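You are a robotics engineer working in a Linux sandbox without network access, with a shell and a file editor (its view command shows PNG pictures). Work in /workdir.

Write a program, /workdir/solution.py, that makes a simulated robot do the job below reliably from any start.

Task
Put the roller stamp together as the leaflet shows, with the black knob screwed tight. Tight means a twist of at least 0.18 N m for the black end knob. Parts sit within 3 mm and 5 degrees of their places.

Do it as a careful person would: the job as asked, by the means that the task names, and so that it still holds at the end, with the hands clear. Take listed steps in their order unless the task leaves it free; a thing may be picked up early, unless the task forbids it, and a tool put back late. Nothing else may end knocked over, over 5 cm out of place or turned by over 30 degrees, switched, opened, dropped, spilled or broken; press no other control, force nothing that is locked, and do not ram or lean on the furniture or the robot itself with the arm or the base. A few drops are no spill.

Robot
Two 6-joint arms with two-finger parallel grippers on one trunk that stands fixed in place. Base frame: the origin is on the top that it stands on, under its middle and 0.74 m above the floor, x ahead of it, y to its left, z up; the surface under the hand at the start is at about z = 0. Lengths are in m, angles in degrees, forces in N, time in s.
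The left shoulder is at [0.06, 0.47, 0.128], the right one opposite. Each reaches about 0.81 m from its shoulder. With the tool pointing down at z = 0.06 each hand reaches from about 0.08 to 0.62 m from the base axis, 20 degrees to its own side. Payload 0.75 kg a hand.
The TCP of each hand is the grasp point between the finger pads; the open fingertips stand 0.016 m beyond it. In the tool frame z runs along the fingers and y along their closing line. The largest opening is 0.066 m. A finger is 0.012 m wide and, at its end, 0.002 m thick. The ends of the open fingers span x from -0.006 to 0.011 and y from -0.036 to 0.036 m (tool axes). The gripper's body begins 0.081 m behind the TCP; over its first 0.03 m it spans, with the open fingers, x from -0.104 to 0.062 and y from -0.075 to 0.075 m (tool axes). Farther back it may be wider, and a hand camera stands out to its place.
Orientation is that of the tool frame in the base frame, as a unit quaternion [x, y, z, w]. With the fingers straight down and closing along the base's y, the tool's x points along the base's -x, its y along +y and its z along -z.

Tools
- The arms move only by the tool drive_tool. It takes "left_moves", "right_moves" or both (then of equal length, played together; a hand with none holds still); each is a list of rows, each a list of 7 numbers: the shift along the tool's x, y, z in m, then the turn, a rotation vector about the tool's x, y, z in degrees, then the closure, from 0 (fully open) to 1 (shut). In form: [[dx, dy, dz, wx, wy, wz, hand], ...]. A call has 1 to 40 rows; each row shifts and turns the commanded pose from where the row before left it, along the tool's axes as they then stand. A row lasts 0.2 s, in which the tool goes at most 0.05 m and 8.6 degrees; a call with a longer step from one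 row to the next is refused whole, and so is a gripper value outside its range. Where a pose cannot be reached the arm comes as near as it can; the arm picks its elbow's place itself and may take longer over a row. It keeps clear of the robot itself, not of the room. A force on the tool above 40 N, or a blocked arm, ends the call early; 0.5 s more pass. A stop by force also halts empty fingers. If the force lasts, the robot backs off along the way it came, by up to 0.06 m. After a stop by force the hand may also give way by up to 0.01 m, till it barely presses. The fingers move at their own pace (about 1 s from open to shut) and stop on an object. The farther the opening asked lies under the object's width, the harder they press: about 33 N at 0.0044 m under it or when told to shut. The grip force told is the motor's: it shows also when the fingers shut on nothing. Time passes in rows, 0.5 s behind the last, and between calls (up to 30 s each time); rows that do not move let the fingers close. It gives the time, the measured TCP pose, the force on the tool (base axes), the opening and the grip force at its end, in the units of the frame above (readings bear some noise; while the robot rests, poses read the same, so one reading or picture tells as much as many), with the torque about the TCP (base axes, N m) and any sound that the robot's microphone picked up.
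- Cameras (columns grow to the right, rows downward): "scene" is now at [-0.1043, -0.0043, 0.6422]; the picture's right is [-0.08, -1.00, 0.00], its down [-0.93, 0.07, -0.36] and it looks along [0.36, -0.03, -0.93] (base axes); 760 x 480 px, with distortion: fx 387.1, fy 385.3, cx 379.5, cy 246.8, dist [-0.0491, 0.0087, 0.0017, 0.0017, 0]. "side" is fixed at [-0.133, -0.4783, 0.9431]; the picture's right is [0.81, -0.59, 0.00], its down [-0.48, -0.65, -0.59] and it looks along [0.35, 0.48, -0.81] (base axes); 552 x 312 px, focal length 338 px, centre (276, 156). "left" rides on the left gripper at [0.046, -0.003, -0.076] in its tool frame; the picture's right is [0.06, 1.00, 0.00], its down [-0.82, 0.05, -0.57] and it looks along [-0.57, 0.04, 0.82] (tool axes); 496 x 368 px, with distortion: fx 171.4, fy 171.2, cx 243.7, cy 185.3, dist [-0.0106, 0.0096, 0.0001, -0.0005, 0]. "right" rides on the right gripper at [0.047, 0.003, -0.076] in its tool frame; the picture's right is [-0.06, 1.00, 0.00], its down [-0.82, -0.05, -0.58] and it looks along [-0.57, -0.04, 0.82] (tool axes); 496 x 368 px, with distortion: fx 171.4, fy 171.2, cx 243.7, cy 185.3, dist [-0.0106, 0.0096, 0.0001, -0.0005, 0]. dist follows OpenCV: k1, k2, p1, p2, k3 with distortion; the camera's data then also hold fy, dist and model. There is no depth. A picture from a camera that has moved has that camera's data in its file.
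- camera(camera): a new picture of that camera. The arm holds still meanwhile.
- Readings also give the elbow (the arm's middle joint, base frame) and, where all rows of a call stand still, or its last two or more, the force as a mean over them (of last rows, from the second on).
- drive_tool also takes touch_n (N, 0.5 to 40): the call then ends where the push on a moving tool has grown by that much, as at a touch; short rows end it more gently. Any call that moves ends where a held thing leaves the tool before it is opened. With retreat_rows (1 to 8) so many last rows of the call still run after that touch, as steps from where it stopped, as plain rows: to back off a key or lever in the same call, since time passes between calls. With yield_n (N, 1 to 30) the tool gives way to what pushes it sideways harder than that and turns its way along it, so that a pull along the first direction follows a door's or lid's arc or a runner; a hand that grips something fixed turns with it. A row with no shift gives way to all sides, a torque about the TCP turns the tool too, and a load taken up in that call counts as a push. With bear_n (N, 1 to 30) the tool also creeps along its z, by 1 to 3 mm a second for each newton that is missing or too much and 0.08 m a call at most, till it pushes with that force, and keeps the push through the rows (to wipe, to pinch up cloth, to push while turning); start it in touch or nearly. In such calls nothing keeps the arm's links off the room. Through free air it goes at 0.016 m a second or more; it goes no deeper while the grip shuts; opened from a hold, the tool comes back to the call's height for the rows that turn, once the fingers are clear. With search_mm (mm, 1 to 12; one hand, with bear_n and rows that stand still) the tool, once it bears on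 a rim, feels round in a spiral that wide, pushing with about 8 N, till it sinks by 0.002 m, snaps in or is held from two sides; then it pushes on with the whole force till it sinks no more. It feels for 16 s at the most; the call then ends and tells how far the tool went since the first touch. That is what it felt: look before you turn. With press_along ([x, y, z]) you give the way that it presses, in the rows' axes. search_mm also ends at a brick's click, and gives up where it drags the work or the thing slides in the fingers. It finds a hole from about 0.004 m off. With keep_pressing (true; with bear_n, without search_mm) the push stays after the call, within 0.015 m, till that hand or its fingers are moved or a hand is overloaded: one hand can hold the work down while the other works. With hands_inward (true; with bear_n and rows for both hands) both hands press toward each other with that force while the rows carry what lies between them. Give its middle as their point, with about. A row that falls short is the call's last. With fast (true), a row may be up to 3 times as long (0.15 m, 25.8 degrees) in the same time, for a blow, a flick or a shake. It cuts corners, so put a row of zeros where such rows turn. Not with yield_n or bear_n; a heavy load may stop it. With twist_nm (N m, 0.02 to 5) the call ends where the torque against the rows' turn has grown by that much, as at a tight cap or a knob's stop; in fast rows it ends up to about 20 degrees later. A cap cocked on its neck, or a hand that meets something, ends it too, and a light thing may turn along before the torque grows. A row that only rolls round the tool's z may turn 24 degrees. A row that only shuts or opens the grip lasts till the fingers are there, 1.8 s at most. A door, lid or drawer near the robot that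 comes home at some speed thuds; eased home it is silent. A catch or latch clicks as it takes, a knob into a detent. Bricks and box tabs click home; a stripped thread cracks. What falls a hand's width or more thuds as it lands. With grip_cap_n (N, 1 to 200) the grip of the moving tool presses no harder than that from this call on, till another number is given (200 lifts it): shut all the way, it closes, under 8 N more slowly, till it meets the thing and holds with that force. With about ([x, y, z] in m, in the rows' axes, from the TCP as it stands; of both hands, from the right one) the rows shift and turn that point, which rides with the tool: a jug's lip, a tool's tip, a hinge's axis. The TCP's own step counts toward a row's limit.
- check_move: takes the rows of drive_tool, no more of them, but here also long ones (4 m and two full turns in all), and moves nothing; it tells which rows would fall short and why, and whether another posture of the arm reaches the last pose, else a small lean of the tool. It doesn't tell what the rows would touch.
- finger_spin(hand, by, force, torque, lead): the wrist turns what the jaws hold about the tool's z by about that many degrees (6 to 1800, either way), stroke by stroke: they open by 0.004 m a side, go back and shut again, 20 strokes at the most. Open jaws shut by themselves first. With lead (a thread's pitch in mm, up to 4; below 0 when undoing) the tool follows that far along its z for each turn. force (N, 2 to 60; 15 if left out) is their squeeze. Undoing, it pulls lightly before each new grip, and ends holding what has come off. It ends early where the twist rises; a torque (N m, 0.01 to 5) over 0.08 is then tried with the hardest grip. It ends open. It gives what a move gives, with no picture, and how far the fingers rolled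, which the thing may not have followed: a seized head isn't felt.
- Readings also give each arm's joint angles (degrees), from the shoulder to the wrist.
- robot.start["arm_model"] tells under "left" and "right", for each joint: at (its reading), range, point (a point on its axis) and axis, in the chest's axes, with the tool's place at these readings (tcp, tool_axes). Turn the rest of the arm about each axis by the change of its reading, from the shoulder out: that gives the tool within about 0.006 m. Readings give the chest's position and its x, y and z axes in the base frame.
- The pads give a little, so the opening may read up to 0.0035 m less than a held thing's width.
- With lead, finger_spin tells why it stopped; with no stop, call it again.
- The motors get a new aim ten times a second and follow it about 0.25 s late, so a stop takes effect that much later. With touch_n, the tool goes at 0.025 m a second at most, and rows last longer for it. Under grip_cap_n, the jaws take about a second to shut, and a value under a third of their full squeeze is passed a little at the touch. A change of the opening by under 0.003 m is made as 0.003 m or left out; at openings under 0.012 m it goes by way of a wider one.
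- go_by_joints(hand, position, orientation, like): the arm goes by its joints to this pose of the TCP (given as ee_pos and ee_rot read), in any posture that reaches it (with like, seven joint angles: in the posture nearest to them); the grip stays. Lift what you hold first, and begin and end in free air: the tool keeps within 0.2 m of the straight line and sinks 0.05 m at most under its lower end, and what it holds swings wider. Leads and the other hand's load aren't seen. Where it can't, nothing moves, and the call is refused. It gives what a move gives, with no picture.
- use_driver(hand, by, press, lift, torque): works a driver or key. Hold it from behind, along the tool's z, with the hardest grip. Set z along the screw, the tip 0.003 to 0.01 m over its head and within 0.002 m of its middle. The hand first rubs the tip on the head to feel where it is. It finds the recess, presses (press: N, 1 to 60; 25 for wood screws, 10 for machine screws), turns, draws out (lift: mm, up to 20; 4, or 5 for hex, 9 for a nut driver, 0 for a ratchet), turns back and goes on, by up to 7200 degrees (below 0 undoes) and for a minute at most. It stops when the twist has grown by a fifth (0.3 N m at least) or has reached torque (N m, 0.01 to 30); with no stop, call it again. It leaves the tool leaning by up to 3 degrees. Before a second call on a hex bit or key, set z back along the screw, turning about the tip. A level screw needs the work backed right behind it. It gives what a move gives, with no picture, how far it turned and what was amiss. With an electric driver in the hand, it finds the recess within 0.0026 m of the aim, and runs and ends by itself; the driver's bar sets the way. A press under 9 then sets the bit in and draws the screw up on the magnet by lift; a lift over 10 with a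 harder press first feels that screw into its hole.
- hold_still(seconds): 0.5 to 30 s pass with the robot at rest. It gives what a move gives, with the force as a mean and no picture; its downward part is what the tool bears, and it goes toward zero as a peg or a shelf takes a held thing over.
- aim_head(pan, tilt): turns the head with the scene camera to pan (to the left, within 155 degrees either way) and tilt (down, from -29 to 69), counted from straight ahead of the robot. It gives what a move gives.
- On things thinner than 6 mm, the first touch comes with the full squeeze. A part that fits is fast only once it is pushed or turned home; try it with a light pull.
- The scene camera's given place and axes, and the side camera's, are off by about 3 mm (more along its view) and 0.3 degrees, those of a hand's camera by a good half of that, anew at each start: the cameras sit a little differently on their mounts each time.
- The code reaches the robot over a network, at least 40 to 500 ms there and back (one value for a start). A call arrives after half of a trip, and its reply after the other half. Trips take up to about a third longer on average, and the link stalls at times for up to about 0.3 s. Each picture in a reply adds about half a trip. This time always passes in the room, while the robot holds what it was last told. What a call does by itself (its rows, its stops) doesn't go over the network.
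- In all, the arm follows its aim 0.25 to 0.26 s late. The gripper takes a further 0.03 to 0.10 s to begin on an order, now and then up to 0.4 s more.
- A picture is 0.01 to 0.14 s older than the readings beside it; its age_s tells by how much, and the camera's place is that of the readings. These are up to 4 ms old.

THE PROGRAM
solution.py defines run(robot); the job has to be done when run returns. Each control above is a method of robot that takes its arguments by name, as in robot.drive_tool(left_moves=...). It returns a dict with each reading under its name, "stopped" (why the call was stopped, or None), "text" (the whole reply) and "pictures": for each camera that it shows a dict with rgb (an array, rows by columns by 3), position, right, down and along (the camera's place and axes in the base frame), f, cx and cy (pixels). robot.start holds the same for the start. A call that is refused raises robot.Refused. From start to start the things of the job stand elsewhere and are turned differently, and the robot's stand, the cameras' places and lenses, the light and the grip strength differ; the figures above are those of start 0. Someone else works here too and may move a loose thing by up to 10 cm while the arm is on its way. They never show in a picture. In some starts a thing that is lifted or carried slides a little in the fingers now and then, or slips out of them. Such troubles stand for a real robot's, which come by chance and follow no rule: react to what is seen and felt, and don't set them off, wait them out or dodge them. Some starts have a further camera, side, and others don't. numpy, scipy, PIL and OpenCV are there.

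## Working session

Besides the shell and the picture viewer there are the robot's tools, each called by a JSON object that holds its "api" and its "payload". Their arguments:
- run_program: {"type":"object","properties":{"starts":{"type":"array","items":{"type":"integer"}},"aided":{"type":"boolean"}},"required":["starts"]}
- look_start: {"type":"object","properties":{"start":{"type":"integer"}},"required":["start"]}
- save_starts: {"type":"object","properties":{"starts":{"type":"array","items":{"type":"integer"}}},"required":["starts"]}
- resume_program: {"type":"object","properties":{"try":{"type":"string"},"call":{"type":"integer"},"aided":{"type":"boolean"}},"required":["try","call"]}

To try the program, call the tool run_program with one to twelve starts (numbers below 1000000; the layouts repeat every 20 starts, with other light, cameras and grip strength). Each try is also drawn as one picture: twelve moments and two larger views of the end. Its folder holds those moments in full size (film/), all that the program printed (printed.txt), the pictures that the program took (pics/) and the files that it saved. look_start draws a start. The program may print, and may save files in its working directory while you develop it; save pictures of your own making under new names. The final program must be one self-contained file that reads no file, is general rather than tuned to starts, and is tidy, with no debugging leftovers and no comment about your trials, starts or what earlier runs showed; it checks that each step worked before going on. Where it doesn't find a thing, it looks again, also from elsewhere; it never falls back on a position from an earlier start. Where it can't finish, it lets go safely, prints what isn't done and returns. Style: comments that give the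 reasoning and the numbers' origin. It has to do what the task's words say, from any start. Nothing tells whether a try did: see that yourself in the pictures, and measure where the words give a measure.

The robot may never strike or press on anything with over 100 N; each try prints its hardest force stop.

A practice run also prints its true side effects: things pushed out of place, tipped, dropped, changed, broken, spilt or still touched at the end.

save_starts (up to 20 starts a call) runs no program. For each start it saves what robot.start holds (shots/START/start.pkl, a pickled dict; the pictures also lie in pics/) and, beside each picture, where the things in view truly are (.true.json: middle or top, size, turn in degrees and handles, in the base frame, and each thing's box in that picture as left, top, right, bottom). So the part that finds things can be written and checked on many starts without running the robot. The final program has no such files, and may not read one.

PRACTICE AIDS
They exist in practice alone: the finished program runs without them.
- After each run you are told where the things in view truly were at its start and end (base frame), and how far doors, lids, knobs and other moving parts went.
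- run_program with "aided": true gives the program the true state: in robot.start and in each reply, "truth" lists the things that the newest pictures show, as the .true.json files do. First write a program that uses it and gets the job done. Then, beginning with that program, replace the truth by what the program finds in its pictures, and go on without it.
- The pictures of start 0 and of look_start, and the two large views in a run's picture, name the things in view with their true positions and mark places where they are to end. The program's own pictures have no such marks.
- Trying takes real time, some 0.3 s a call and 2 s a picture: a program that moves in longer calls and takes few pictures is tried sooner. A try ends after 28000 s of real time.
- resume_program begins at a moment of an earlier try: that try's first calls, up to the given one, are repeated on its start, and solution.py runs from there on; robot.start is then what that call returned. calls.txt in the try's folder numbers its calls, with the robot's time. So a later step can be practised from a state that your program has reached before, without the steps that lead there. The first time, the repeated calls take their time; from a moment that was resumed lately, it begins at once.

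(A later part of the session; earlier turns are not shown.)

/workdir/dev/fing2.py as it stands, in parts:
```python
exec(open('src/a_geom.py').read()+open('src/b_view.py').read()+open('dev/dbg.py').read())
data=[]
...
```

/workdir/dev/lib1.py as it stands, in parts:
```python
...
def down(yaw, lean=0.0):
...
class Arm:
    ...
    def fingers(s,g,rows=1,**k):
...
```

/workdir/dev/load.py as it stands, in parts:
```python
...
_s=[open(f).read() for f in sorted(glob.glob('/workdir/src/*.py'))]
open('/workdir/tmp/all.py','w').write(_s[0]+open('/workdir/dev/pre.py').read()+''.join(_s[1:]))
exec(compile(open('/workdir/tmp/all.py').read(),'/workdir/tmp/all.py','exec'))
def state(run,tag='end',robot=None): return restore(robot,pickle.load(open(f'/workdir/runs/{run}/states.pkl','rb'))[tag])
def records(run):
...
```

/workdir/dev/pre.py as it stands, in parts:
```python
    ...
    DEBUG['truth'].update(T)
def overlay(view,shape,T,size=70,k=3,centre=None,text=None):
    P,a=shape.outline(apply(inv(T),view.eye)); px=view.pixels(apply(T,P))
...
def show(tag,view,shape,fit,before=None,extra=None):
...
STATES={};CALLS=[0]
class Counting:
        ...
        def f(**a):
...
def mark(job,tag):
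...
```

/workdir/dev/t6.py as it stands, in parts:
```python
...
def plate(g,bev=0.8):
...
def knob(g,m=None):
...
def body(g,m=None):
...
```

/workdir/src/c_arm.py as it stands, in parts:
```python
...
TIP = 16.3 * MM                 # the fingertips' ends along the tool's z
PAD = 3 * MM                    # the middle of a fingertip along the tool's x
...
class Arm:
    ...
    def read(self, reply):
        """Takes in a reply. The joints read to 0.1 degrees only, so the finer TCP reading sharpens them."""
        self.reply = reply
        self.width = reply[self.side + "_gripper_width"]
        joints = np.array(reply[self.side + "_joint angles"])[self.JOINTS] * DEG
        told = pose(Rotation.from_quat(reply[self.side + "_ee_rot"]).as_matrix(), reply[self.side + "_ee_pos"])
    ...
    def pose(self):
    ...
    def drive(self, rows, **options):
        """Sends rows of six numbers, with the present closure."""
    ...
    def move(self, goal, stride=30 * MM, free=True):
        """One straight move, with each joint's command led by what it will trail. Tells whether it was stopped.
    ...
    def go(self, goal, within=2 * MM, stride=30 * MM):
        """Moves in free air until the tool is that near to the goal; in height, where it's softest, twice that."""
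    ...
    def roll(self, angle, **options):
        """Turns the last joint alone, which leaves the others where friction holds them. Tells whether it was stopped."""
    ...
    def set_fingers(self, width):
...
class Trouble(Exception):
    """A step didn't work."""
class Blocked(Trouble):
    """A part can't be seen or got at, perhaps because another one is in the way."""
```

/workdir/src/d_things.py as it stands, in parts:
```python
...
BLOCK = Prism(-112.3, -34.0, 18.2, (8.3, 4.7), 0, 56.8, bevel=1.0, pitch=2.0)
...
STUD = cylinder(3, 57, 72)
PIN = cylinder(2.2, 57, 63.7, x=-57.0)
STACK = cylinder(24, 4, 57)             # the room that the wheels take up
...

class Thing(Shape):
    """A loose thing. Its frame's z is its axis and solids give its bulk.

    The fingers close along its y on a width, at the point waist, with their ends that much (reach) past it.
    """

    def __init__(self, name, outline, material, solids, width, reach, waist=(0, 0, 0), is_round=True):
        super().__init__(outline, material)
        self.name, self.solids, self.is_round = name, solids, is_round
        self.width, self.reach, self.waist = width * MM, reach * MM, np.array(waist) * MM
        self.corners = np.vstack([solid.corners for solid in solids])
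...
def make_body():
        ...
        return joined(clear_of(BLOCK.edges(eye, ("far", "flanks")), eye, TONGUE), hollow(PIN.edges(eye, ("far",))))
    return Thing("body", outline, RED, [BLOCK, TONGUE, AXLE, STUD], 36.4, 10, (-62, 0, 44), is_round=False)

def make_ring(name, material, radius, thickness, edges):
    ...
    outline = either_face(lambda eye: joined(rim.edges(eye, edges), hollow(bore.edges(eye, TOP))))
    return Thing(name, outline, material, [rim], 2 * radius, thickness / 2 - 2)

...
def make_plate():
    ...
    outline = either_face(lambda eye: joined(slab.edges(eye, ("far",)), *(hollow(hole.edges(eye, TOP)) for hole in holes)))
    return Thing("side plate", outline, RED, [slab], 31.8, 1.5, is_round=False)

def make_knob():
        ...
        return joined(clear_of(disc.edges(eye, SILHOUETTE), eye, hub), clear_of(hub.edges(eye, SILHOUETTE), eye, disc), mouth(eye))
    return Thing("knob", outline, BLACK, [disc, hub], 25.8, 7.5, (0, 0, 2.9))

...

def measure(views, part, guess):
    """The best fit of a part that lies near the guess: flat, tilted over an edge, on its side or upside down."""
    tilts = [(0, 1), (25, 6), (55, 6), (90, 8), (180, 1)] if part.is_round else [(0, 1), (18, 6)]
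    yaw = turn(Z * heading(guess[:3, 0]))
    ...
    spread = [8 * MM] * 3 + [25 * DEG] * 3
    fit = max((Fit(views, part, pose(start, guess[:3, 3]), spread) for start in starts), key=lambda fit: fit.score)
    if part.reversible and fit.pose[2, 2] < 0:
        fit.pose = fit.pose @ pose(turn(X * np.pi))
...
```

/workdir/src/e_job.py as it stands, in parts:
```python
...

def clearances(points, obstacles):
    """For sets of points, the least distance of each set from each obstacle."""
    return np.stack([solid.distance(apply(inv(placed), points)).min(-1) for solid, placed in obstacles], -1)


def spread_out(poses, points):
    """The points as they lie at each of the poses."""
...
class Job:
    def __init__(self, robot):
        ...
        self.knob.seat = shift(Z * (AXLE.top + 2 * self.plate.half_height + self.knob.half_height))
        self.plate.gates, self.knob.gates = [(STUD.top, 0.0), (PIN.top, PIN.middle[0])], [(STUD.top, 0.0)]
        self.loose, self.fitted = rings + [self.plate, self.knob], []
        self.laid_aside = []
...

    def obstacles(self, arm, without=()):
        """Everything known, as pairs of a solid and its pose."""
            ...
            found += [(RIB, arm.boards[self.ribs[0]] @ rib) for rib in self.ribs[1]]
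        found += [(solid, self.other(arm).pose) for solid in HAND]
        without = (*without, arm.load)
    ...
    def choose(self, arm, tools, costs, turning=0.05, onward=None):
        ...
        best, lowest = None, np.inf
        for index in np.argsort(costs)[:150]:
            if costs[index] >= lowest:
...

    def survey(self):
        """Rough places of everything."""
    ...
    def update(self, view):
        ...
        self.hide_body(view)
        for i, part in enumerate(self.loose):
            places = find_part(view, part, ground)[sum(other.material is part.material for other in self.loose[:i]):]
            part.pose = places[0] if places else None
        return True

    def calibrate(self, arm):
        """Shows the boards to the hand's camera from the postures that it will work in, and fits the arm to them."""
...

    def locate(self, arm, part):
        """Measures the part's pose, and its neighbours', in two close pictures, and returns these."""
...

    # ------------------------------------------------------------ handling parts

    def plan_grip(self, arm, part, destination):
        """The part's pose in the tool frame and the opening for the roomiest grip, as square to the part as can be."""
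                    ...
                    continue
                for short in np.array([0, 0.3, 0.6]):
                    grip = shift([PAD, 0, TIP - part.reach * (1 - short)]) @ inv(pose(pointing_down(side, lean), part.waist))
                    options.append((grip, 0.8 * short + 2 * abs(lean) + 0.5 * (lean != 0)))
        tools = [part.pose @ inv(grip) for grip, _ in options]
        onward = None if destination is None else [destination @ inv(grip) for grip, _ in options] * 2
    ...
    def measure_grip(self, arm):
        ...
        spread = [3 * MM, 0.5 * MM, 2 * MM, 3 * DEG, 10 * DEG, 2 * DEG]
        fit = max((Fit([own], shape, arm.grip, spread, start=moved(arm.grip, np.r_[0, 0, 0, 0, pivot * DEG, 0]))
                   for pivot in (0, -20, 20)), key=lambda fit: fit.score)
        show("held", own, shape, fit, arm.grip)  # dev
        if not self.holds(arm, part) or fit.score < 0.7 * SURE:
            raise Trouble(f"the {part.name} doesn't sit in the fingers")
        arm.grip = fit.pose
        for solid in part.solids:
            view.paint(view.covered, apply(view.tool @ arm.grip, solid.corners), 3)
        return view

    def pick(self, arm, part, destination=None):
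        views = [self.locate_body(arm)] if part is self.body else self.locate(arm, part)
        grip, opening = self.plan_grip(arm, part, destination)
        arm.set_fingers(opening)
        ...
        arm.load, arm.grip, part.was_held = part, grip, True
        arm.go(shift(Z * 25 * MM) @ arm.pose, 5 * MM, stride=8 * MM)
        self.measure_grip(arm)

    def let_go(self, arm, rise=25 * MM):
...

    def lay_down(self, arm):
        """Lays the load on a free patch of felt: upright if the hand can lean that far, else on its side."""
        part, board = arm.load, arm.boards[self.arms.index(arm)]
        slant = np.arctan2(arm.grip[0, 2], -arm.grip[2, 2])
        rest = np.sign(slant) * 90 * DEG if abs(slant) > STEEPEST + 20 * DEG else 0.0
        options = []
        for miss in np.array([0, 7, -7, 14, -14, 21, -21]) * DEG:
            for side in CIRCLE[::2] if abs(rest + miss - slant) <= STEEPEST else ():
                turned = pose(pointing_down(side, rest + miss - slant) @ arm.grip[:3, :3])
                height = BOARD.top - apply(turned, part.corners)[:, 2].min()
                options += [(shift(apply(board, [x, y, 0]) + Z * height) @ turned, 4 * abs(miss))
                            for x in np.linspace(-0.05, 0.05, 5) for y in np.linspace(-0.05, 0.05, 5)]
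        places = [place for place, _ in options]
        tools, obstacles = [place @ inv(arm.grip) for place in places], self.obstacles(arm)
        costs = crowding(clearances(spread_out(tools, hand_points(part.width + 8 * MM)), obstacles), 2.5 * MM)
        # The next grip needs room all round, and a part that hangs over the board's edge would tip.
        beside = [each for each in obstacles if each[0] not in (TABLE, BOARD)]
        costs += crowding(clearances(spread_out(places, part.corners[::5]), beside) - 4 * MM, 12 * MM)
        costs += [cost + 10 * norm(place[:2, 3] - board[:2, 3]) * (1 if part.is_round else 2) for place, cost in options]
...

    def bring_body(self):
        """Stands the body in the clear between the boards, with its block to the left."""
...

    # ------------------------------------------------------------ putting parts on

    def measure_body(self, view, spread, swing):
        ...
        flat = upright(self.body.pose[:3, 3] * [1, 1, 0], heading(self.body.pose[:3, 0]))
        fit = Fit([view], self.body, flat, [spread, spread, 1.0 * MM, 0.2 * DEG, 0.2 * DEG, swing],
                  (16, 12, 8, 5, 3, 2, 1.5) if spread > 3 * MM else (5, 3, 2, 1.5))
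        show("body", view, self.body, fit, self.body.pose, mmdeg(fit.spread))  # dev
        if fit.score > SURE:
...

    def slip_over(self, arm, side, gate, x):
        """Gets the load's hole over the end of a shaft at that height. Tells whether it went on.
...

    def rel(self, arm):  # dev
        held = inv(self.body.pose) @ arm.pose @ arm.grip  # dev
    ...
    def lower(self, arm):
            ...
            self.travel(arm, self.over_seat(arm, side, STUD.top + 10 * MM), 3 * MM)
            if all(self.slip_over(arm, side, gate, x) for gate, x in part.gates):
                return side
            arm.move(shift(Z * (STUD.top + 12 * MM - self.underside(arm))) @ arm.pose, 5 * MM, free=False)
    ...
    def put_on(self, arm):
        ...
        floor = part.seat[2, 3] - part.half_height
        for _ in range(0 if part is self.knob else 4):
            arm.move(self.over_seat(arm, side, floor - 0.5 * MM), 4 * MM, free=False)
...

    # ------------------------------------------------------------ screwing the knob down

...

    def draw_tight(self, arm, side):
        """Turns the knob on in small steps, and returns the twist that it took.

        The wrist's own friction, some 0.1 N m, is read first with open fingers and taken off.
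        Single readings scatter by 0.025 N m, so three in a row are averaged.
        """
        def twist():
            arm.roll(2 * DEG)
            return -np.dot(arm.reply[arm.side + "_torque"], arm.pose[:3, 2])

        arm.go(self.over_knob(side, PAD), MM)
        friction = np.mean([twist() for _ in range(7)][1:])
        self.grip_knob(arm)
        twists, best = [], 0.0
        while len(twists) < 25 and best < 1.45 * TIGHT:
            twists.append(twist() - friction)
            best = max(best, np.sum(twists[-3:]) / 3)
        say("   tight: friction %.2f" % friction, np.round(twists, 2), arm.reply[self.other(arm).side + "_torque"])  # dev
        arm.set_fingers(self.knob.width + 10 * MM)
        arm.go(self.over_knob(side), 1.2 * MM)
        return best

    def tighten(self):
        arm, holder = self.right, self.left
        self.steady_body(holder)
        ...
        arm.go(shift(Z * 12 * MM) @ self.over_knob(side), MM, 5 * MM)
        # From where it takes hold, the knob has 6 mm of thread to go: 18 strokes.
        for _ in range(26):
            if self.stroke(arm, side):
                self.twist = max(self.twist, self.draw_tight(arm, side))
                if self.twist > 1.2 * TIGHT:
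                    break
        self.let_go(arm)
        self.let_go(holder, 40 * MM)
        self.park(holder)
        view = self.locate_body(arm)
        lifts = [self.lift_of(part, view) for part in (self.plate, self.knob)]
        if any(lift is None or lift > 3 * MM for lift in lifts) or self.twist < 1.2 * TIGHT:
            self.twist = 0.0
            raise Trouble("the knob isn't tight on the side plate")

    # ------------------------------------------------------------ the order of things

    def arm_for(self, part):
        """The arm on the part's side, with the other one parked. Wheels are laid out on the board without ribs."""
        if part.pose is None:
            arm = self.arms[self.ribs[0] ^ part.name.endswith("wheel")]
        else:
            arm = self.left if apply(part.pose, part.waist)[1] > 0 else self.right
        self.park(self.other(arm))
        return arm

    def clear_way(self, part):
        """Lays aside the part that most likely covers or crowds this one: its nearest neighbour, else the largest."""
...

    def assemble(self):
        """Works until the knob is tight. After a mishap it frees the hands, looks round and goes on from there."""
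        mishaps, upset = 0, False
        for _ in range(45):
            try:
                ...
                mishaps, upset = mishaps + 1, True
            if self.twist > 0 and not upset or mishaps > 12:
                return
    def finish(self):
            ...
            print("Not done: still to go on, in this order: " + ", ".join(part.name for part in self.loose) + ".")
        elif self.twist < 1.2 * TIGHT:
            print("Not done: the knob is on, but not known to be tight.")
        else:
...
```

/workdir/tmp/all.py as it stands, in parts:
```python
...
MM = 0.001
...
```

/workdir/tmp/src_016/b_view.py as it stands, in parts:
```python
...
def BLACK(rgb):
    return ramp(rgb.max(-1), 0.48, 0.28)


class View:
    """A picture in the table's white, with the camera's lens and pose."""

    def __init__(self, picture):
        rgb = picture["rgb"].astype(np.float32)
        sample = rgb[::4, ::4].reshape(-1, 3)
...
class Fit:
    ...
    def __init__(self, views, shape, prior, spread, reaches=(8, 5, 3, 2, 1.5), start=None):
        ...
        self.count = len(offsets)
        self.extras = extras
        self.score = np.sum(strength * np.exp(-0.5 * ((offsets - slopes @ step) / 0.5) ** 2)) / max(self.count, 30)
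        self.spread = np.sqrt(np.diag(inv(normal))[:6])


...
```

```bash
cd /workdir && cp -r src tmp/src_024 && python - <<'E'
def sub(p,*pairs):
    s=open(p).read()
    for a,b in pairs:
        assert s.count(a)==1,(p,a,s.count(a))
        s=s.replace(a,b)
    open(p,'w').write(s)
def between(p,a,b,new):
    s=open(p).read();i=s.index(a);j=s.index(b,i);open(p,'w').write(s[:i]+new+s[j:])

sub('src/b_view.py',('''    return ramp(rgb.max(-1), 0.48, 0.28)
''','''    return ramp(rgb.max(-1), 0.48, 0.28)


def GLOSSY_BLACK(rgb):
    """Gloss makes the knob as bright as the felt, but never as green."""
    red, green = rgb[..., 0], rgb[..., 1]
    return ramp(rgb.max(-1), 0.65, 0.4) * ramp((green - red) / (green + red + 0.15), 0.08, 0.04)
'''),("        self.extras = extras\n","        self.extras = extras  # dev\n"),
("        self.spread = np.sqrt(np.diag(inv(normal))[:6])\n","        self.spread = np.sqrt(np.diag(inv(normal))[:6])  # dev\n"))

sub('src/c_arm.py',('''        self.reply = reply
''','''        self.reply = reply
        note_sound(reply)  # dev
'''))
sub('dev/pre.py',('def overlay(','''def note_sound(reply):
    for l in (reply.get('text') or '').splitlines():
        if any(w in l.lower() for w in('sound','heard','crack','thud','click','microphone')): print('   SOUND',reply.get('time'),l[:200])
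def overlay('''))

sub('src/d_things.py',
('''with their ends that much (reach) past it.
''','''with their ends past it by one of the
    reaches: the first if there is room, since a deep grip leaves most for the thing to slide.
'''),
("solids, width, reach, waist=","solids, width, reaches, waist="),
("self.width, self.reach, self.waist = width * MM, reach * MM,","self.width, self.reaches, self.waist = width * MM, np.array(reaches) * MM,"),
("36.4, 10, (-62, 0, 44)","36.4, (10, 7, 4), (-62, 0, 44)"),
("2 * radius, thickness / 2 - 2)","2 * radius, thickness / 2 - np.array([1.2, 2.2, 3.5]))"),
("31.8, 1.5, is_round","31.8, (5, 3.5, 2, 1, 0.3), is_round"),
("outline, BLACK, [disc, hub], 25.8, 7.5,","outline, GLOSSY_BLACK, [disc, hub], 25.8, (7.5, 5.2, 3),"),
('''def measure(views, part, guess):
    """The best fit of a part that lies near the guess: flat, tilted over an edge, on its side or upside down."""
''','''def measure(views, part, guess, supports):
    """The best fit of a part that lies near the guess: flat, tilted over an edge, on its side or upside down.

    From above, the knob looks much the same either way up, so a fit also has to rest on one of the supports.
    """
    def merit(fit):
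        hover = abs(clearances(apply(fit.pose, part.corners), supports).min())
        return fit.score - 0.08 * ramp(hover, 2 * MM, 6 * MM)

'''),
("    fit = max((Fit(views, part, pose(start, guess[:3, 3]), spread) for start in starts), key=lambda fit: fit.score)\n",
 "    fit = max((Fit(views, part, pose(start, apply(guess, part.waist)) @ shift(-part.waist), spread) for start in starts), key=merit)\n"),
('''class Thing(Shape):''','''def clearances(points, obstacles):
    """For sets of points, the least distance of each set from each obstacle (a solid and its pose)."""
    return np.stack([solid.distance(apply(inv(placed), points)).min(-1) for solid, placed in obstacles], -1)


class Thing(Shape):'''))

p='src/e_job.py'
between(p,'def clearances(','def spread_out','')
between(p,'    def obstacles(self','        found += [(solid, self.other(arm).pose)','''    def supports(self, arm):
        """What parts can lie on, as pairs of a solid and its pose."""
        found = [(TABLE, np.eye(4))]
        if self.ribs is not None:
            found += [(BOARD, board) for board in arm.boards] + [(RIB, arm.boards[self.ribs[0]] @ rib) for rib in self.ribs[1]]
        return found

    def obstacles(self, arm, without=()):
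        """Everything known, as pairs of a solid and its pose."""
        found = self.supports(arm) + [(POST, np.eye(4))] + [(ARM_BASE, shift(each.base)) for each in self.arms]
        if self.leaflet is not None:
            found.append((LEAFLET, self.leaflet @ pose(turn(Y * LEAFLET_LEAN))))
''')
sub(p,("np.argsort(costs)[:150]","np.argsort(costs)[:300]"),
('''        for i, part in enumerate(self.loose):
            places = find_part(view, part, ground)[sum(other.material is part.material for other in self.loose[:i]):]
            part.pose = places[0] if places else None
''','''        for i, part in enumerate(self.loose):
            places = find_part(view, part, ground)[sum(other.material is part.material for other in self.loose[:i]):]
            # What was left on the body can't be told from it at this distance.
            if not self.is_over_seat(part, 20 * MM):
                part.pose = places[0] if places else None
'''),
('''    def survey(self):''','''    def is_over_seat(self, part, within):
        return part.pose is not None and norm(gap(self.body.pose @ part.seat, part.pose)[:2]) < within

    def is_on(self, part):
        """Whether a part's pose is that of a fitted one. The knob only has to stand on the stud, 10 mm over its seat."""
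        return (self.is_over_seat(part, 7 * MM) and angle_between(part.pose[:3, 2], Z) < 6 * DEG
                and part.pose[2, 3] - part.seat[2, 3] < (13 if part is self.knob else 3.5) * MM)

    def survey(self):'''))
between(p,'    def locate(self, arm, part):','    # ------------------------------------------------------------ handling parts','''    def sight(self, arm, part, guess):
        """Two close pictures of a part near the guess and its pose in them, or None if it isn't there."""
        views = [self.look_at(arm, guess[:3, 3], 0.135)]
        places = find_part(views[0], part, around(guess[:3, 3], 25 * MM))
        fit = max((measure(views, part, place, self.supports(arm)) for place in [guess] + places[:1]), key=lambda fit: fit.score)
        show("first", views[0], part, fit)  # dev
        if fit.score > 0.8 * SURE:
            views.append(self.look_at(arm, fit.pose[:3, 3], 0.125, views))
            fit = measure(views, part, fit.pose, self.supports(arm))
            show("second", views[1], part, fit)  # dev
            if fit.score > SURE:
                return views, fit.pose

    def locate(self, arm, part):
        """Measures the part's pose, and its neighbours', and returns the pictures.

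        Where the fingers would find no room, the search goes on: it may be a look-alike, or have a twin.
        """
        crowded = []
        for guess in self.guesses(arm, part):
            if any(norm(gap(guess, place)[:2]) < 15 * MM for place in crowded):
                continue
            try:
                sighting = self.sight(arm, part, guess)
            except Trouble as trouble:
                say("   guess", trouble)  # dev
                continue
            if sighting is None:
                continue
            views, part.pose = sighting
            for other in self.loose:
                if other is not part and other.pose is not None and norm(gap(other.pose, part.pose)[:3]) < 0.1:
                    near = measure(views, other, other.pose, self.supports(arm))
                    show("neighbour", views[1], other, near)  # dev
                    if norm(gap(near.pose, part.pose)[:3]) < 5 * MM:
                        other.pose = crowded[0] if crowded else None        # the twins have changed roles
                    elif near.score > SURE:
                        other.pose = near.pose
            with contextlib.suppress(Blocked):
                if self.is_on(part) or self.plan_grip(arm, part):
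                    return views
            crowded.append(part.pose)
        part.pose = crowded[0] if crowded else None
        raise Blocked(f"the {part.name} " + ("can't be got at" if crowded else "isn't to be found"))

''')
sub(p,("def plan_grip(self, arm, part, destination):","def plan_grip(self, arm, part, destination=None):"),
('''                for short in np.array([0, 0.3, 0.6]):
                    grip = shift([PAD, 0, TIP - part.reach * (1 - short)]) @ inv(pose(pointing_down(side, lean), part.waist))
                    options.append((grip, 0.8 * short + 2 * abs(lean) + 0.5 * (lean != 0)))
''','''                for rank, reach in enumerate(part.reaches):
                    grip = shift([PAD, 0, TIP - reach]) @ inv(pose(pointing_down(side, lean), part.waist))
                    options.append((grip, 0.25 * rank + 2 * abs(lean) + 0.5 * (lean != 0)))
'''),
('''        fit = max((Fit([own], shape, arm.grip, spread, start=moved(arm.grip, np.r_[0, 0, 0, 0, pivot * DEG, 0]))
                   for pivot in (0, -20, 20)), key=lambda fit: fit.score)
''','''        fit = max((Fit([own], shape, arm.grip, spread, start=moved(arm.grip, np.r_[0, 0, 0, 0, pivot * DEG, 0]))
                   for pivot in (0, -20, 20)), key=lambda fit: fit.score)
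        if part is self.knob:
            # Seen from the side and this close, its hub shows which way up it really is.
            flipped = Fit([own], shape, fit.pose @ shift(part.waist) @ pose(turn(Y * np.pi)) @ shift(-part.waist), spread)
            say("   flipped %.2f" % flipped.score)  # dev
            fit = flipped if flipped.score > fit.score + 0.05 else fit
'''),
('''    def pick(self, arm, part, destination=None):
        views = [self.locate_body(arm)] if part is self.body else self.locate(arm, part)
''','''    def pick(self, arm, part, views, destination=None):
        """Grips and lifts a thing that has just been measured in these views."""
'''),
('''        arm.go(shift(Z * 25 * MM) @ arm.pose, 5 * MM, stride=8 * MM)
        self.measure_grip(arm)
''','''        rise = 25 * MM
        if part is not self.body and self.is_over_seat(part, 20 * MM):
            rise = max(rise, STUD.top + 15 * MM - part.pose[2, 3])
        arm.go(shift(Z * rise) @ arm.pose, 5 * MM, stride=8 * MM)
        self.measure_grip(arm)
'''))
between(p,'    def lay_down(self, arm):','        places = [place for place, _ in options]','''    def lay_down(self, arm):
        """Lays the load on a free patch of felt: upright if the hand can lean that far, else on its side, else as it is.

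        Let go within 28 degrees of upright, even the knob falls back onto its hub; it would take 39 to tip it.
        """
        part, board = arm.load, arm.boards[self.arms.index(arm)]
        slant = np.arctan2(arm.grip[0, 2], -arm.grip[2, 2])
        rests = [(quarters * np.sign(slant) * 90 * DEG + miss, 3 * quarters + 4 * abs(miss))
                 for quarters in range(3) for miss in np.arange(-28, 29, 7) * DEG]
        rests = sorted((rest for rest in rests if abs(slant - rest[0]) <= STEEPEST), key=lambda rest: rest[1])
        options = []
        for rest, cost in rests[:9]:
            for side in CIRCLE[::2]:
                turned = pose(pointing_down(side, slant - rest) @ arm.grip[:3, :3])
                height = BOARD.top - apply(turned, part.corners)[:, 2].min()
                options += [(shift(apply(board, [x, y, 0]) + Z * height) @ turned, cost)
                            for x in np.linspace(-0.05, 0.05, 5) for y in np.linspace(-0.05, 0.05, 5)]
''')
between(p,'    def bring_body(self):','    # ------------------------------------------------------------ putting parts on','''    def bring_body(self, away_from=None):
        """Stands the body in the clear between the boards, with its block to the left; or just well away from a part."""
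        slack = 0.0 if away_from is None else 0.05
        places = [upright((x, y, 0), yaw * DEG) for x in np.arange(0.19 - slack / 2, 0.231 + slack, 0.02)
                  for y in np.arange(-0.06 - slack, 0.021 + slack, 0.02) for yaw in (-90, -102, -78)]
        points = spread_out(places, np.vstack([BLOCK.corners, STACK.corners])[::4])
        arm = self.arm_for(self.body)
        costs = crowding(clearances(points, [each for each in self.obstacles(arm, [self.body]) if each[0] is not TABLE]), 12 * MM)
        costs += [norm(gap(place, upright((0.21, -0.02, 0), -90 * DEG)) * [3, 3, 0, 0, 0, 0.5]) for place in places]
        if away_from is not None:
            costs += 5 * crowding(clearances(points, [(away_from.solids[0], away_from.pose)]), 25 * MM)
        if np.isinf(costs.min()):
            return self.clear_way(self.body)
        place = places[np.argmin(costs)]
        self.pick(arm, self.body, [self.locate_body(arm)], place)
        self.set_down(arm, place)
        self.locate_body(arm)

''')
sub(p,('''        fit = Fit([view], self.body, flat, [spread, spread, 1.0 * MM, 0.2 * DEG, 0.2 * DEG, swing],
                  (16, 12, 8, 5, 3, 2, 1.5) if spread > 3 * MM else (5, 3, 2, 1.5))
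''','''        # A wide search can catch on a parallel edge, so it starts from several places.
        wide = spread > 3 * MM
        fit = max((Fit([view], self.body, flat, [spread, spread, MM, 0.2 * DEG, 0.2 * DEG, swing],
                       (12, 8, 5, 3, 2, 1.5) if wide else (5, 3, 2, 1.5), flat @ shift(way * spread))
                   for way in ([0 * X, X, -X, Y, -Y] if wide else [0 * X])), key=lambda fit: fit.score)
'''))
between(p,'    def slip_over(self','    def rel(self, arm)','''    def feel_stud(self, arm, side):
        """The height of the stud's end as this arm reads it, felt by setting the knob on it well off centre.

        The thread lets the knob in by 4 mm only, and the arm's height can be off by half of that.
        """
        above, below = (self.over_seat(arm, side, STUD.top + way * 5 * MM, (0, 3.5 * MM)) for way in (1, -1))
        arm.go(above, MM, 5 * MM)
        arm.move(below, 2 * MM, free=False)
        felt = self.underside(arm)
        say("   felt", self.rel(arm), arm.reply[arm.side + "_ft_force"])  # dev
        arm.move(above, 3 * MM, free=False)
        return np.clip(felt, STUD.top - 2.5 * MM, STUD.top + 2.5 * MM)

    def slip_over(self, arm, side, gate, x):
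        """Gets the load's hole over the end of a shaft at that height. Tells whether it went on.

        Each move lands about as far off as the hole has play, so the hand pecks, in a widening spiral. 7 mm past
        a blocked end press with some 10 N, which neither drags the body nor turns the part much in the fingers.
        """
        for attempt in range(8):
            aside = 0.45 * MM * np.sqrt(attempt) * np.array([np.cos(2.4 * attempt + 2.3), np.sin(2.4 * attempt + 2.3)])
            arm.go(self.over_seat(arm, side, gate + 3.5 * MM, aside), 1.5 * MM, 5 * MM)
            view = self.look(arm)
            # Only the rings leave enough of the block in sight to check on it from here.
            if arm.load not in (self.plate, self.knob) and not self.measure_body(view, 0.7 * MM, 0.3 * DEG):
                return False
            arm.go(self.over_seat(arm, side, gate + 3 * MM, aside), 0.6 * MM, 5 * MM)
            say("   peck", attempt, "gate %.1f" % (gate / MM), "aside", aside / MM, "from", self.rel(arm), end=" ")  # dev
            arm.move(self.over_seat(arm, side, gate - 7 * MM, aside), 2 * MM, free=False)
            say("to", self.rel(arm), arm.reply[arm.side + "_ft_force"])  # dev
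            if self.underside(arm, x) < gate - 2.5 * MM:
                # It may have given way in the fingers instead.
                self.look(arm)
                say("   seen", self.rel(arm), self.underside(arm, x) / MM)  # dev
                if self.underside(arm, x) < gate - 2.5 * MM:
                    return True
            arm.move(self.over_seat(arm, side, gate + 3 * MM), 3 * MM, free=False)
        return False

''')
sub(p,('''            if all(self.slip_over(arm, side, gate, x) for gate, x in part.gates):
''','''            gates = [(self.feel_stud(arm, side), 0.0)] if part is self.knob else part.gates
            if all(self.slip_over(arm, side, gate, x) for gate, x in gates):
'''),
('''        self.plate.gates, self.knob.gates = [(STUD.top, 0.0), (PIN.top, PIN.middle[0])], [(STUD.top, 0.0)]
''','''        self.plate.gates = [(STUD.top, 0.0), (PIN.top, PIN.middle[0])]
'''))
between(p,'        for _ in range(0 if part is self.knob else 4):','    # ------------------------------------------------------------ screwing the knob down','''        # In stages, so that a jam meets no more than some 20 N.
        while part is not self.knob and self.underside(arm) > floor + 2 * MM:
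            before = self.underside(arm)
            arm.move(self.over_seat(arm, side, max(before - 13 * MM, floor - 0.5 * MM)), 4 * MM, free=False)
            say("   down", self.rel(arm), arm.reply[arm.side + "_ft_force"])  # dev
            if self.underside(arm) > before - MM:
                if before > floor + 6 * MM:
                    raise Trouble(f"the {part.name} jams")
                break
        self.let_go(arm, STUD.top - floor + 10 * MM)

    def measure_seated(self, part, view):
        """Measures a part on or up to a centimetre over its seat. Tells whether it showed there."""
        seat = self.body.pose @ part.seat
        fit = max((Fit([view], part, seat, [2 * MM, 2 * MM, 4 * MM, 3 * DEG, 3 * DEG, 3 * DEG], (8, 5, 3, 2, 1.5), shift(Z * lift) @ seat)
                   for lift in (0, 6 * MM)), key=lambda fit: fit.score)
        show("seated", view, part, fit, seat)  # dev
        if fit.score > 0.8 * SURE:
            part.pose = fit.pose
        return fit.score > 0.8 * SURE

    def check_on(self, arm, part):
        """Makes sure that the hand's camera shows the part as fitted, from where it is or else from across the body."""
        self.fitted.append(part)        # so that the body is measured by what the part leaves in sight
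        try:
            view = arm.look()
            if not (self.measure_body(view, 2 * MM, DEG) and self.measure_seated(part, view) and self.is_on(part)):
                if not (self.measure_seated(part, self.locate_body(arm)) and self.is_on(part)):
                    raise Trouble(f"the {part.name} isn't in its place")
        finally:
            self.fitted.pop()

''')
between(p,'    def draw_tight(self','    def tighten(self','''    def draw_tight(self, arm, side):
        """Turns the knob on in small steps, and returns the twist that it took last.

        The wrist's own friction, some 0.1 N m, is read first with open fingers and taken off. Single readings
        scatter by 0.025 N m, so three in a row are averaged. The aim is 1.45 times the twist asked for, and
        comes down to 1.2 times if the pads slip over the knob's ribs before that.
        """
        def twist():
            arm.roll(2 * DEG)
            return -np.dot(arm.reply[arm.side + "_torque"], arm.pose[:3, 2])

        arm.go(self.over_knob(side, PAD), MM)
        friction = np.mean([twist() for _ in range(7)][1:])
        self.grip_knob(arm)
        twists = [0.0, 0.0]
        for aim in np.interp(np.arange(25), [12, 24], [1.45, 1.2]) * TIGHT:
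            twists.append(twist() - friction)
            if min(np.mean(twists[-3:]), twists[-1]) > aim:
                break
        say("   tight: friction %.2f" % friction, np.round(twists, 2), arm.reply[self.other(arm).side + "_torque"], arm.width)  # dev
        arm.set_fingers(self.knob.width + 10 * MM)
        return min(np.mean(twists[-3:]), twists[-1])

''')
between(p,'        # From where it takes hold, the knob has 6 mm','    # ------------------------------------------------------------ the order of things','''        # From where it takes hold, the knob has 6 mm of thread to go: 18 strokes.
        twist = 0.0
        for _ in range(28):
            if self.stroke(arm, side):
                twist = self.draw_tight(arm, side)
                if twist > 1.2 * TIGHT:
                    break
                arm.go(self.over_knob(side), 1.2 * MM)
        self.let_go(arm)
        self.let_go(holder, 40 * MM)
        self.park(holder)
        if twist < 1.2 * TIGHT:
            raise Trouble("the knob doesn't get tight")
        # A thread that binds would feel tight, too, but leave a gap under the knob.
        views = [self.locate_body(arm)]
        for _ in range(2):
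            if all(self.measure_seated(part, views[-1]) for part in (self.plate, self.knob)):
                if gap(self.plate.pose, self.knob.pose)[2] < gap(self.plate.seat, self.knob.seat)[2] + 3 * MM:
                    self.twist = twist
                    return
            views.append(self.look_at(arm, self.knob.pose[:3, 3], 0.12, views))
        raise Trouble("the knob isn't seen to bear on the side plate")

''')
between(p,'    def clear_way(self','    def assemble(self','''    def clear_way(self, thing):
        """Moves what most likely covers or crowds this thing: its nearest neighbour, or if it isn't seen the largest part."""
        others = [each for each in self.loose if each is not thing and each.pose is not None]
        if thing.pose is None:
            side = self.arm_for(thing).base[1]
            others = sorted((each for each in others if each.pose[1, 3] * side > 0), key=lambda each: -each.corners.max())
        else:
            points = apply(thing.pose, thing.corners)
            others = sorted(others + [self.body] * (thing is not self.body),
                            key=lambda each: clearances(points, [(solid, each.pose) for solid in each.solids]).min())
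        other = next((each for each in others if each not in self.laid_aside), None)
        if other is None:
            self.laid_aside = []
            raise Trouble(f"nothing seems to be in the way of the {thing.name}")
        self.laid_aside.append(other)
        if other is self.body:
            # The body has to come back, so the part is taken out of its corner meanwhile.
            self.bring_body(away_from=thing)
            other = thing
        arm = self.arm_for(other)
        self.pick(arm, other, self.locate(arm, other))
        self.lay_down(arm)

    def step(self):
        """Does the next thing that is due."""
        if not self.body_is_handy():
            return self.bring_body()
        if not self.loose:
            return self.tighten()
        part = self.loose[0]
        arm = self.arm_for(part)
        try:
            views = self.locate(arm, part)
        except Blocked as trouble:
            print(f"Looking for something in the way: {trouble}.")
            return self.clear_way(part)
        # A part that slipped over the axle may have found its seat by itself.
        if not self.is_on(part):
            self.pick(arm, part, views)
            mark(self, "put %s %d" % (part.name, len(STATES)))  # dev
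            # What could only be had aslant is laid flat, to be picked up afresh.
            if slant_of(arm.grip) > 17 * DEG:
                return self.lay_down(arm)
            self.put_on(arm)
            self.check_on(arm, part)
        self.fitted.append(self.loose.pop(0))
        self.laid_aside = []

    def free_hand(self, arm):
        """Leaves the hand empty and open, without dropping what it still holds."""
        arm.drive([np.zeros(6)] * 2)
        if arm.load is self.body and arm.width > 3 * MM:
            held = arm.pose @ arm.grip
            self.set_down(arm, upright(held[:3, 3] * [1, 1, 0], heading(held[:3, 0])))
        elif arm.load is not None and arm.width > 3 * MM:
            self.lay_down(arm)
        elif arm.closure == 1 or arm.pose[2, 3] < TRAVEL_HEIGHT - 15 * MM:
            self.let_go(arm)

    def recover(self):
        for arm in self.arms:
            self.free_hand(arm)
        if not self.loose:
            self.loose.append(self.fitted.pop())        # the knob has to be found on the stud anew
        if not any(self.update(view) for view in self.overviews()):
            raise Trouble("the body isn't to be seen upright")

''')
sub(p,("        elif self.twist < 1.2 * TIGHT:\n","        elif not self.twist:\n"),
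("            if self.twist > 0 and not upset or mishaps > 12:","            if self.twist or mishaps > 12:"),
("        for _ in range(45):","        for _ in range(50):"))
E
cat > dev/t9.py <<'E'
exec(open('/workdir/dev/load.py').read())
import json
say=lambda *a,**k:None
class R:
    def __init__(s,st): s.start=st
for d in sorted(glob.glob('/workdir/shots/*'),key=lambda d:int(d.split('/')[-1])):
    st=pickle.load(open(d+'/start.pkl','rb'));job=Job(R(st));v=View(st['pictures']['scene'])
    tr=json.load(open(glob.glob(d+'/pics/*scene.true.json')[0]));tr=tr if isinstance(tr,list) else tr['things']
    job.overviews=lambda:[v]
    try: job.survey()
    except Trouble as t: print(d,t);continue
    c=[t for t in tr if 'knob' in t['name']]
    if not c: continue
    c=np.array(c[0]['centre']);o=d.split('/')[-1]
    for m in(BLACK,GLOSSY_BLACK):
        job.knob.material=m;out=[];say=lambda *a:out.append(a[2])
        find_part(v,job.knob,job.ground());o+=' | '+' '.join('%.2f(%3.0f)'%(s,norm(np.array(p)-c[:2]/MM)) for s,p in out[0]).ljust(30)
    say=lambda *a,**k:None
    print(o)
E
python dev/t9.py
```

```text
0 | 0.84(  6) 0.45(133) 0.45(521)  | 0.88(  8) 0.44(223) 0.42(115) 
1 | 0.84(  7) 0.41(639)            | 0.83(  9) 0.41(629)           
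2 | 0.64(  5)                      | 0.85(  6) 0.46(458) 0.43(596) 
3 | 0.78(  4) 0.45(202) 0.42(132)  | 0.90(  5) 0.48(202) 0.43(132) 
4 | 0.99(  6) 0.52(709) 0.49(668)  | 0.98(  6) 0.53(710) 0.50(268) 
5 | 0.96(  3) 0.48(369) 0.44(348)  | 0.95(  4) 0.51(369) 0.43(348) 
6 | 0.99( 12) 0.50(173) 0.45(101)  | 0.98( 11) 0.51(173) 0.47(101) 
7 | 0.65(  3) 0.49( 60) 0.45(702)  | 0.85(  3) 0.49(705) 0.44(189) 
8 | 0.79(  7) 0.41(458)            | 0.80(  8) 0.53(296) 0.49(308) 
9 | 0.63( 10) 0.41(518)            | 0.80( 10)                     
10 | 0.85(  4)                      | 0.82(  2) 0.43(590) 0.41(438) 
11 | 0.85(  4) 0.52(612) 0.52(781)  | 0.89(  6) 0.54(537) 0.52(779) 
12 | 0.88(  5) 0.51(576) 0.47(586)  | 0.86(  5) 0.51(587) 0.51(575) 
13 | 0.87(  3) 0.51(229) 0.45(160)  | 0.85(  3) 0.51(229) 0.47(160) 
14 | 0.60(  5) 0.51(625) 0.46(373)  | 0.56(  6) 0.52(373) 0.51(639) 
15 | 0.82(  6) 0.51(571) 0.50(659)  | 0.84(  7) 0.52(569) 0.50(659) 
16 | 0.66(  7) 0.52(100) 0.51(325)  | 0.82(  5) 0.51(323) 0.43(335) 
17 | 0.68( 13) 0.50(736) 0.48( 10)  | 0.71( 14) 0.51(757) 0.51(736) 
18 | 0.67(  5)                      | 0.87(  5) 0.43(191) 0.43(508) 
19 | 0.97(  5) 0.49(129) 0.49(200)  | 0.89(  5) 0.51(131) 0.47( 87) 
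```

```bash
cd /workdir && python - <<'E'
p='src/e_job.py';s=open(p).read()
i=s.index('    def is_on(self, part):');j=s.index('    def survey(self):')
s=s[:i]+'''    def is_on(self, part):
        """Whether a part's pose is that of a fitted one.

        The knob only has to be on the stud. A plate that missed the pin would lie on its end, 7 degrees aslant.
        """
        if not self.is_over_seat(part, 7 * MM):
            return False
        lift, slant = part.pose[2, 3] - part.seat[2, 3], angle_between(part.pose[:3, 2], Z)
        return lift > -5 * MM if part is self.knob else lift < 3.5 * MM and slant < (4 if part is self.plate else 10) * DEG

'''+s[j:]
open(p,'w').write(s)
E
cat > dev/k4.py <<'E'
exec(open('/workdir/dev/load.py').read())
for run in sys.argv[1:]:
    job=state(run);T_={t.name:t for t in things(job)};R=records(run);body=None
    for i,tag,name,v,T,before in R:
        if tag=='body': body=T
        if tag=='seated':
            job.body.pose=body;p=T_[name];ok=job.measure_seated(p,v);print('      was',mmdeg(gap(before,T))[:3],ok,job.is_on(p))
E
python dev/k4.py 024_start0 024_start4 024_start17 | paste - - | cut -c1-200
```

```text
  [0] seated teal wheel score 0.40 n 120 at [214.1  -20.95   8.46] tilt 0.4 | moved [ 0.93  0.2  -1.21 -0.21 -0.38 -0.  ]	      was [ 0.84  0.22 -1.23] True True
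  [1] seated first spacer score 0.43 n 107 at [207.46 -23.08  21.12] tilt 0.7 | moved [-0.63 -0.08  1.14 -0.66  0.03  0.  ]	      was [-0.61 -0.05  1.2 ] True True
  [2] seated yellow wheel score 0.50 n 120 at [216.78 -21.36  28.86] tilt 0.3 | moved [ 0.38  0.87 -0.78 -0.12  0.29  0.  ]	      was [ 0.39  0.73 -1.14] True True
  [3] seated second spacer score 0.42 n 107 at [210.47 -23.95  40.39] tilt 0.8 | moved [-0.47  0.22  0.47 -0.74 -0.32  0.  ]	      was [-0.45  0.17  0.33] True True
  [4] seated pink wheel score 0.50 n 120 at [218.44 -23.13  48.21] tilt 0.7 | moved [ 0.07  0.48 -1.12 -0.48  0.52 -0.  ]	      was [ 0.09  0.41 -1.27] True True
  [5] seated side plate score 0.37 n 175 at [211.46   4.48  59.06] tilt 0.6 | moved [ 1.44  1.1  -0.05 -0.53 -0.11  0.06]	      was [0.99 0.24 3.27] True True
  [6] seated side plate score 0.49 n 83 at [211.07   4.3   61.28] tilt 0.6 | moved [ 0.06 -0.11  1.42  0.39 -0.45 -0.45]	      was [ 0.01 -0.05  1.46] True True
  [7] seated knob score 0.47 n 86 at [213.88 -23.9   76.46] tilt 1.0 | moved [-0.3  -1.01  6.56  0.51 -0.85 -0.02]	      was [-0.31 -0.76  7.04] True True
  [8] seated side plate score 0.31 n 138 at [212.19   7.5   59.98] tilt 0.3 | moved [-1.16 -0.59  0.35  0.31 -0.17 -1.92]	      was [-0.51 -0.03 -1.96] True True
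  [9] seated knob score 0.45 n 86 at [213.25 -20.62  72.24] tilt 0.7 | moved [-2.87 -0.24  2.11  0.59 -0.42 -0.27]	      was [-0.33 -0.05 -0.95] True True
  [10] seated side plate score 0.31 n 138 at [213.09   9.2   59.89] tilt 0.4 | moved [-1.54 -0.59  0.26  0.32  0.22 -2.17]	      was [-0.8  -0.03 -2.51] True True
  [11] seated knob score 0.43 n 86 at [214.55 -19.05  71.59] tilt 0.8 | moved [-3.18 -0.41  1.46  0.69 -0.49 -0.11]	      was [-0.04  0.04 -0.14] True True
  [12] seated side plate score 0.31 n 138 at [212.39  10.36  59.89] tilt 0.6 | moved [-1.52 -0.74  0.22  0.53  0.27 -2.14]	      was [-0.79  0.01 -2.84] True True
  [13] seated knob score 0.43 n 86 at [214.68 -17.87  71.45] tilt 1.3 | moved [-3.05 -0.62  1.29  1.   -0.87  0.01]	      was [-0.19  0.03 -1.14] True True
  [14] seated side plate score 0.30 n 138 at [211.83   8.86  59.84] tilt 0.6 | moved [-1.42 -0.45  0.22  0.17  0.57 -2.14]	      was [-0.8   0.04 -2.59] True True
  [15] seated knob score 0.42 n 86 at [213.73 -19.28  71.99] tilt 0.5 | moved [-3.02 -0.2   1.87  0.4  -0.29 -0.05]	      was [-0.2  -0.11 -0.12] True True
  [16] seated side plate score 0.31 n 138 at [210.62   6.91  60.23] tilt 0.5 | moved [-1.54 -0.6   0.63  0.47  0.22 -2.08]	      was [-0.82  0.01 -2.58] True True
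  [17] seated knob score 0.39 n 86 at [212.38 -21.18  72.12] tilt 1.0 | moved [-3.04 -0.27  2.02  0.82 -0.6   0.04]	      was [-0.17  0.05 -1.26] True True
  [18] seated side plate score 0.31 n 138 at [212.15   5.92  59.9 ] tilt 1.0 | moved [-1.05 -0.43  0.21  0.93  0.21 -1.61]	      was [-0.58  0.06 -1.85] True True
  [19] seated knob score 0.43 n 86 at [213.85 -22.15  71.67] tilt 0.6 | moved [-2.4  -0.06  1.48  0.57 -0.21 -0.06]	      was [-0.86 -0.47 -1.12] True True
  [20] seated side plate score 0.31 n 138 at [210.85   5.04  59.6 ] tilt 0.3 | moved [-1.2  -0.5  -0.05  0.18  0.24 -1.96]	      was [-0.66 -0.02 -2.34] True True
  [21] seated knob score 0.45 n 86 at [212.39 -23.25  71.61] tilt 0.3 | moved [-2.78 -0.36  1.47  0.26  0.08 -0.07]	      was [-0.16 -0.14  0.98] True True
  [22] seated side plate score 0.30 n 138 at [209.91   4.28  59.88] tilt 0.7 | moved [-1.48 -0.5   0.24  0.65 -0.01 -1.91]	      was [-0.83  0.1  -2.45] True True
  [23] seated knob score 0.42 n 86 at [211.43 -23.83  72.19] tilt 0.3 | moved [-3.12 -0.18  2.05  0.24 -0.11 -0.17]	      was [-0.39 -0.08 -0.51] True True
  [24] seated side plate score 0.31 n 138 at [207.8    5.54  60.18] tilt 0.8 | moved [-1.41 -0.59  0.57  0.72 -0.19 -1.71]	      was [-0.67  0.14 -2.6 ] True True
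  [25] seated knob score 0.43 n 86 at [209.21 -22.46  72.2 ] tilt 0.1 | moved [-2.91 -0.14  2.09 -0.02 -0.09 -0.1 ]	      was [-0.39 -0.16 -0.36] True True
  [26] seated side plate score 0.31 n 138 at [213.26   5.64  59.73] tilt 0.4 | moved [ 0.33 -0.39  0.03  0.42  0.06 -0.74]	      was [ 0.32 -0.34  0.08] True True
  [27] seated knob score 0.43 n 86 at [215.15 -22.39  71.59] tilt 0.2 | moved [-0.83  0.03  1.4   0.17  0.06 -0.07]	      was [-0.62 -0.18  0.94] True True
  [28] seated teal wheel score 0.43 n 120 at [211.92 -45.09   8.75] tilt 0.5 | moved [ 0.8   0.04 -0.93 -0.4  -0.28  0.  ]	      was [ 0.74  0.03 -0.94] True True
  [29] seated first spacer score 0.64 n 84 at [212.58 -39.3   18.8 ] tilt 0.2 | moved [-0.38 -0.32 -1.31  0.16  0.03  0.  ]	      was [-0.37 -0.31 -1.31] True True
  [30] seated yellow wheel score 0.50 n 120 at [213.06 -44.49  28.89] tilt 0.6 | moved [-0.78  0.62 -0.59 -0.52  0.17 -0.  ]	      was [-0.71  0.45 -1.01] True True
  [31] seated second spacer score 0.51 n 105 at [213.2  -38.3   38.66] tilt 1.1 | moved [-0.96  0.61 -0.76 -0.93 -0.48  0.  ]	      was [-0.94  0.52 -1.04] True True
  [32] seated pink wheel score 0.49 n 120 at [214.32 -45.2   49.08] tilt 0.2 | moved [-0.43 -0.67 -0.61 -0.15  0.18  0.  ]	      was [-0.41 -0.56 -0.33] True True
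  [33] seated side plate score 0.38 n 175 at [213.11 -13.69  59.77] tilt 3.2 | moved [-0.69  0.35  0.41  3.17  0.33 -0.17]	      was [-0.65  0.21  0.44] True True
  [34] seated knob score 0.49 n 86 at [214.44 -41.05  74.83] tilt 0.7 | moved [-0.91 -0.53  4.9  -0.3  -0.68 -0.07]	      was [-0.85 -0.4   5.16] True True
  [35] seated side plate score 0.30 n 138 at [208.63 -14.86  58.07] tilt 0.9 | moved [-0.66  0.55 -1.53  0.85 -0.18 -0.51]	      was [-0.59  0.48 -1.71] True True
  [36] seated knob score 0.42 n 86 at [209.32 -42.86  69.74] tilt 0.3 | moved [-1.76  1.09 -0.35  0.25 -0.05  0.06]	      was [-0.91 -0.02 -2.84] True True
  [37] seated teal wheel score 0.43 n 120 at [209.6  -54.88   9.99] tilt 0.9 | moved [-0.74  0.51  0.27 -0.71 -0.45  0.  ]	      was [-0.67  0.35 -0.12] True True
  [38] seated first spacer score 0.36 n 108 at [210.89 -58.59  20.41] tilt 0.4 | moved [-0.92  0.06  0.74 -0.35 -0.25  0.  ]	      was [-0.87  0.02  0.71] True True
  [39] seated yellow wheel score 0.52 n 120 at [212.65 -54.76  30.09] tilt 0.9 | moved [ 0.92 -0.11  0.31 -0.86  0.14 -0.  ]	      was [ 0.85 -0.03  0.54] True True
  [40] seated second spacer score 0.33 n 108 at [214.37 -56.83  39.95] tilt 0.3 | moved [-0.31 -0.03  0.38 -0.23  0.1  -0.  ]	      was [-0.3  -0.03  0.42] True True
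  [41] seated pink wheel score 0.52 n 120 at [213.78 -52.85  50.14] tilt 0.9 | moved [-0.09 -0.33  0.38 -0.86 -0.02  0.  ]	      was [-0.1  -0.28  0.49] True True
  [42] seated side plate score 0.12 n 175 at [208.5  -27.31  59.84] tilt 0.2 | moved [-1.24  0.67  0.5  -0.19  0.04  0.62]	      was [-0.75 -0.11  1.41] False True
  [43] seated side plate score 0.19 n 96 at [209.91 -28.36  59.59] tilt 0.1 | moved [ 0.23 -0.39  0.01 -0.05  0.03 -0.21]	      was [ 0.14 -0.11  0.35] False True
  [44] seated side plate score 0.33 n 175 at [210.06 -27.38  58.57] tilt 0.7 | moved [ 0.11  0.91 -1.03 -0.41  0.58 -0.37]	      was [ 0.03 -0.02 -1.08] True True
  [45] seated knob score 0.43 n 86 at [209.41 -56.47  74.72] tilt 0.1 | moved [-0.44 -0.18  4.69 -0.02 -0.1  -0.21]	      was [-0.41 -0.14  4.77] True True
  [46] seated side plate score 0.29 n 138 at [207.67 -26.09  58.96] tilt 1.5 | moved [-0.57  0.44 -0.59  1.45 -0.14 -0.92]	      was [-0.44  0.34 -1.  ] True True
  [47] seated knob score 0.42 n 86 at [206.16 -54.2   70.55] tilt 0.4 | moved [-1.74  0.94  0.51  0.24 -0.32 -0.16]	      was [-1.16  0.22 -1.21] True True
```

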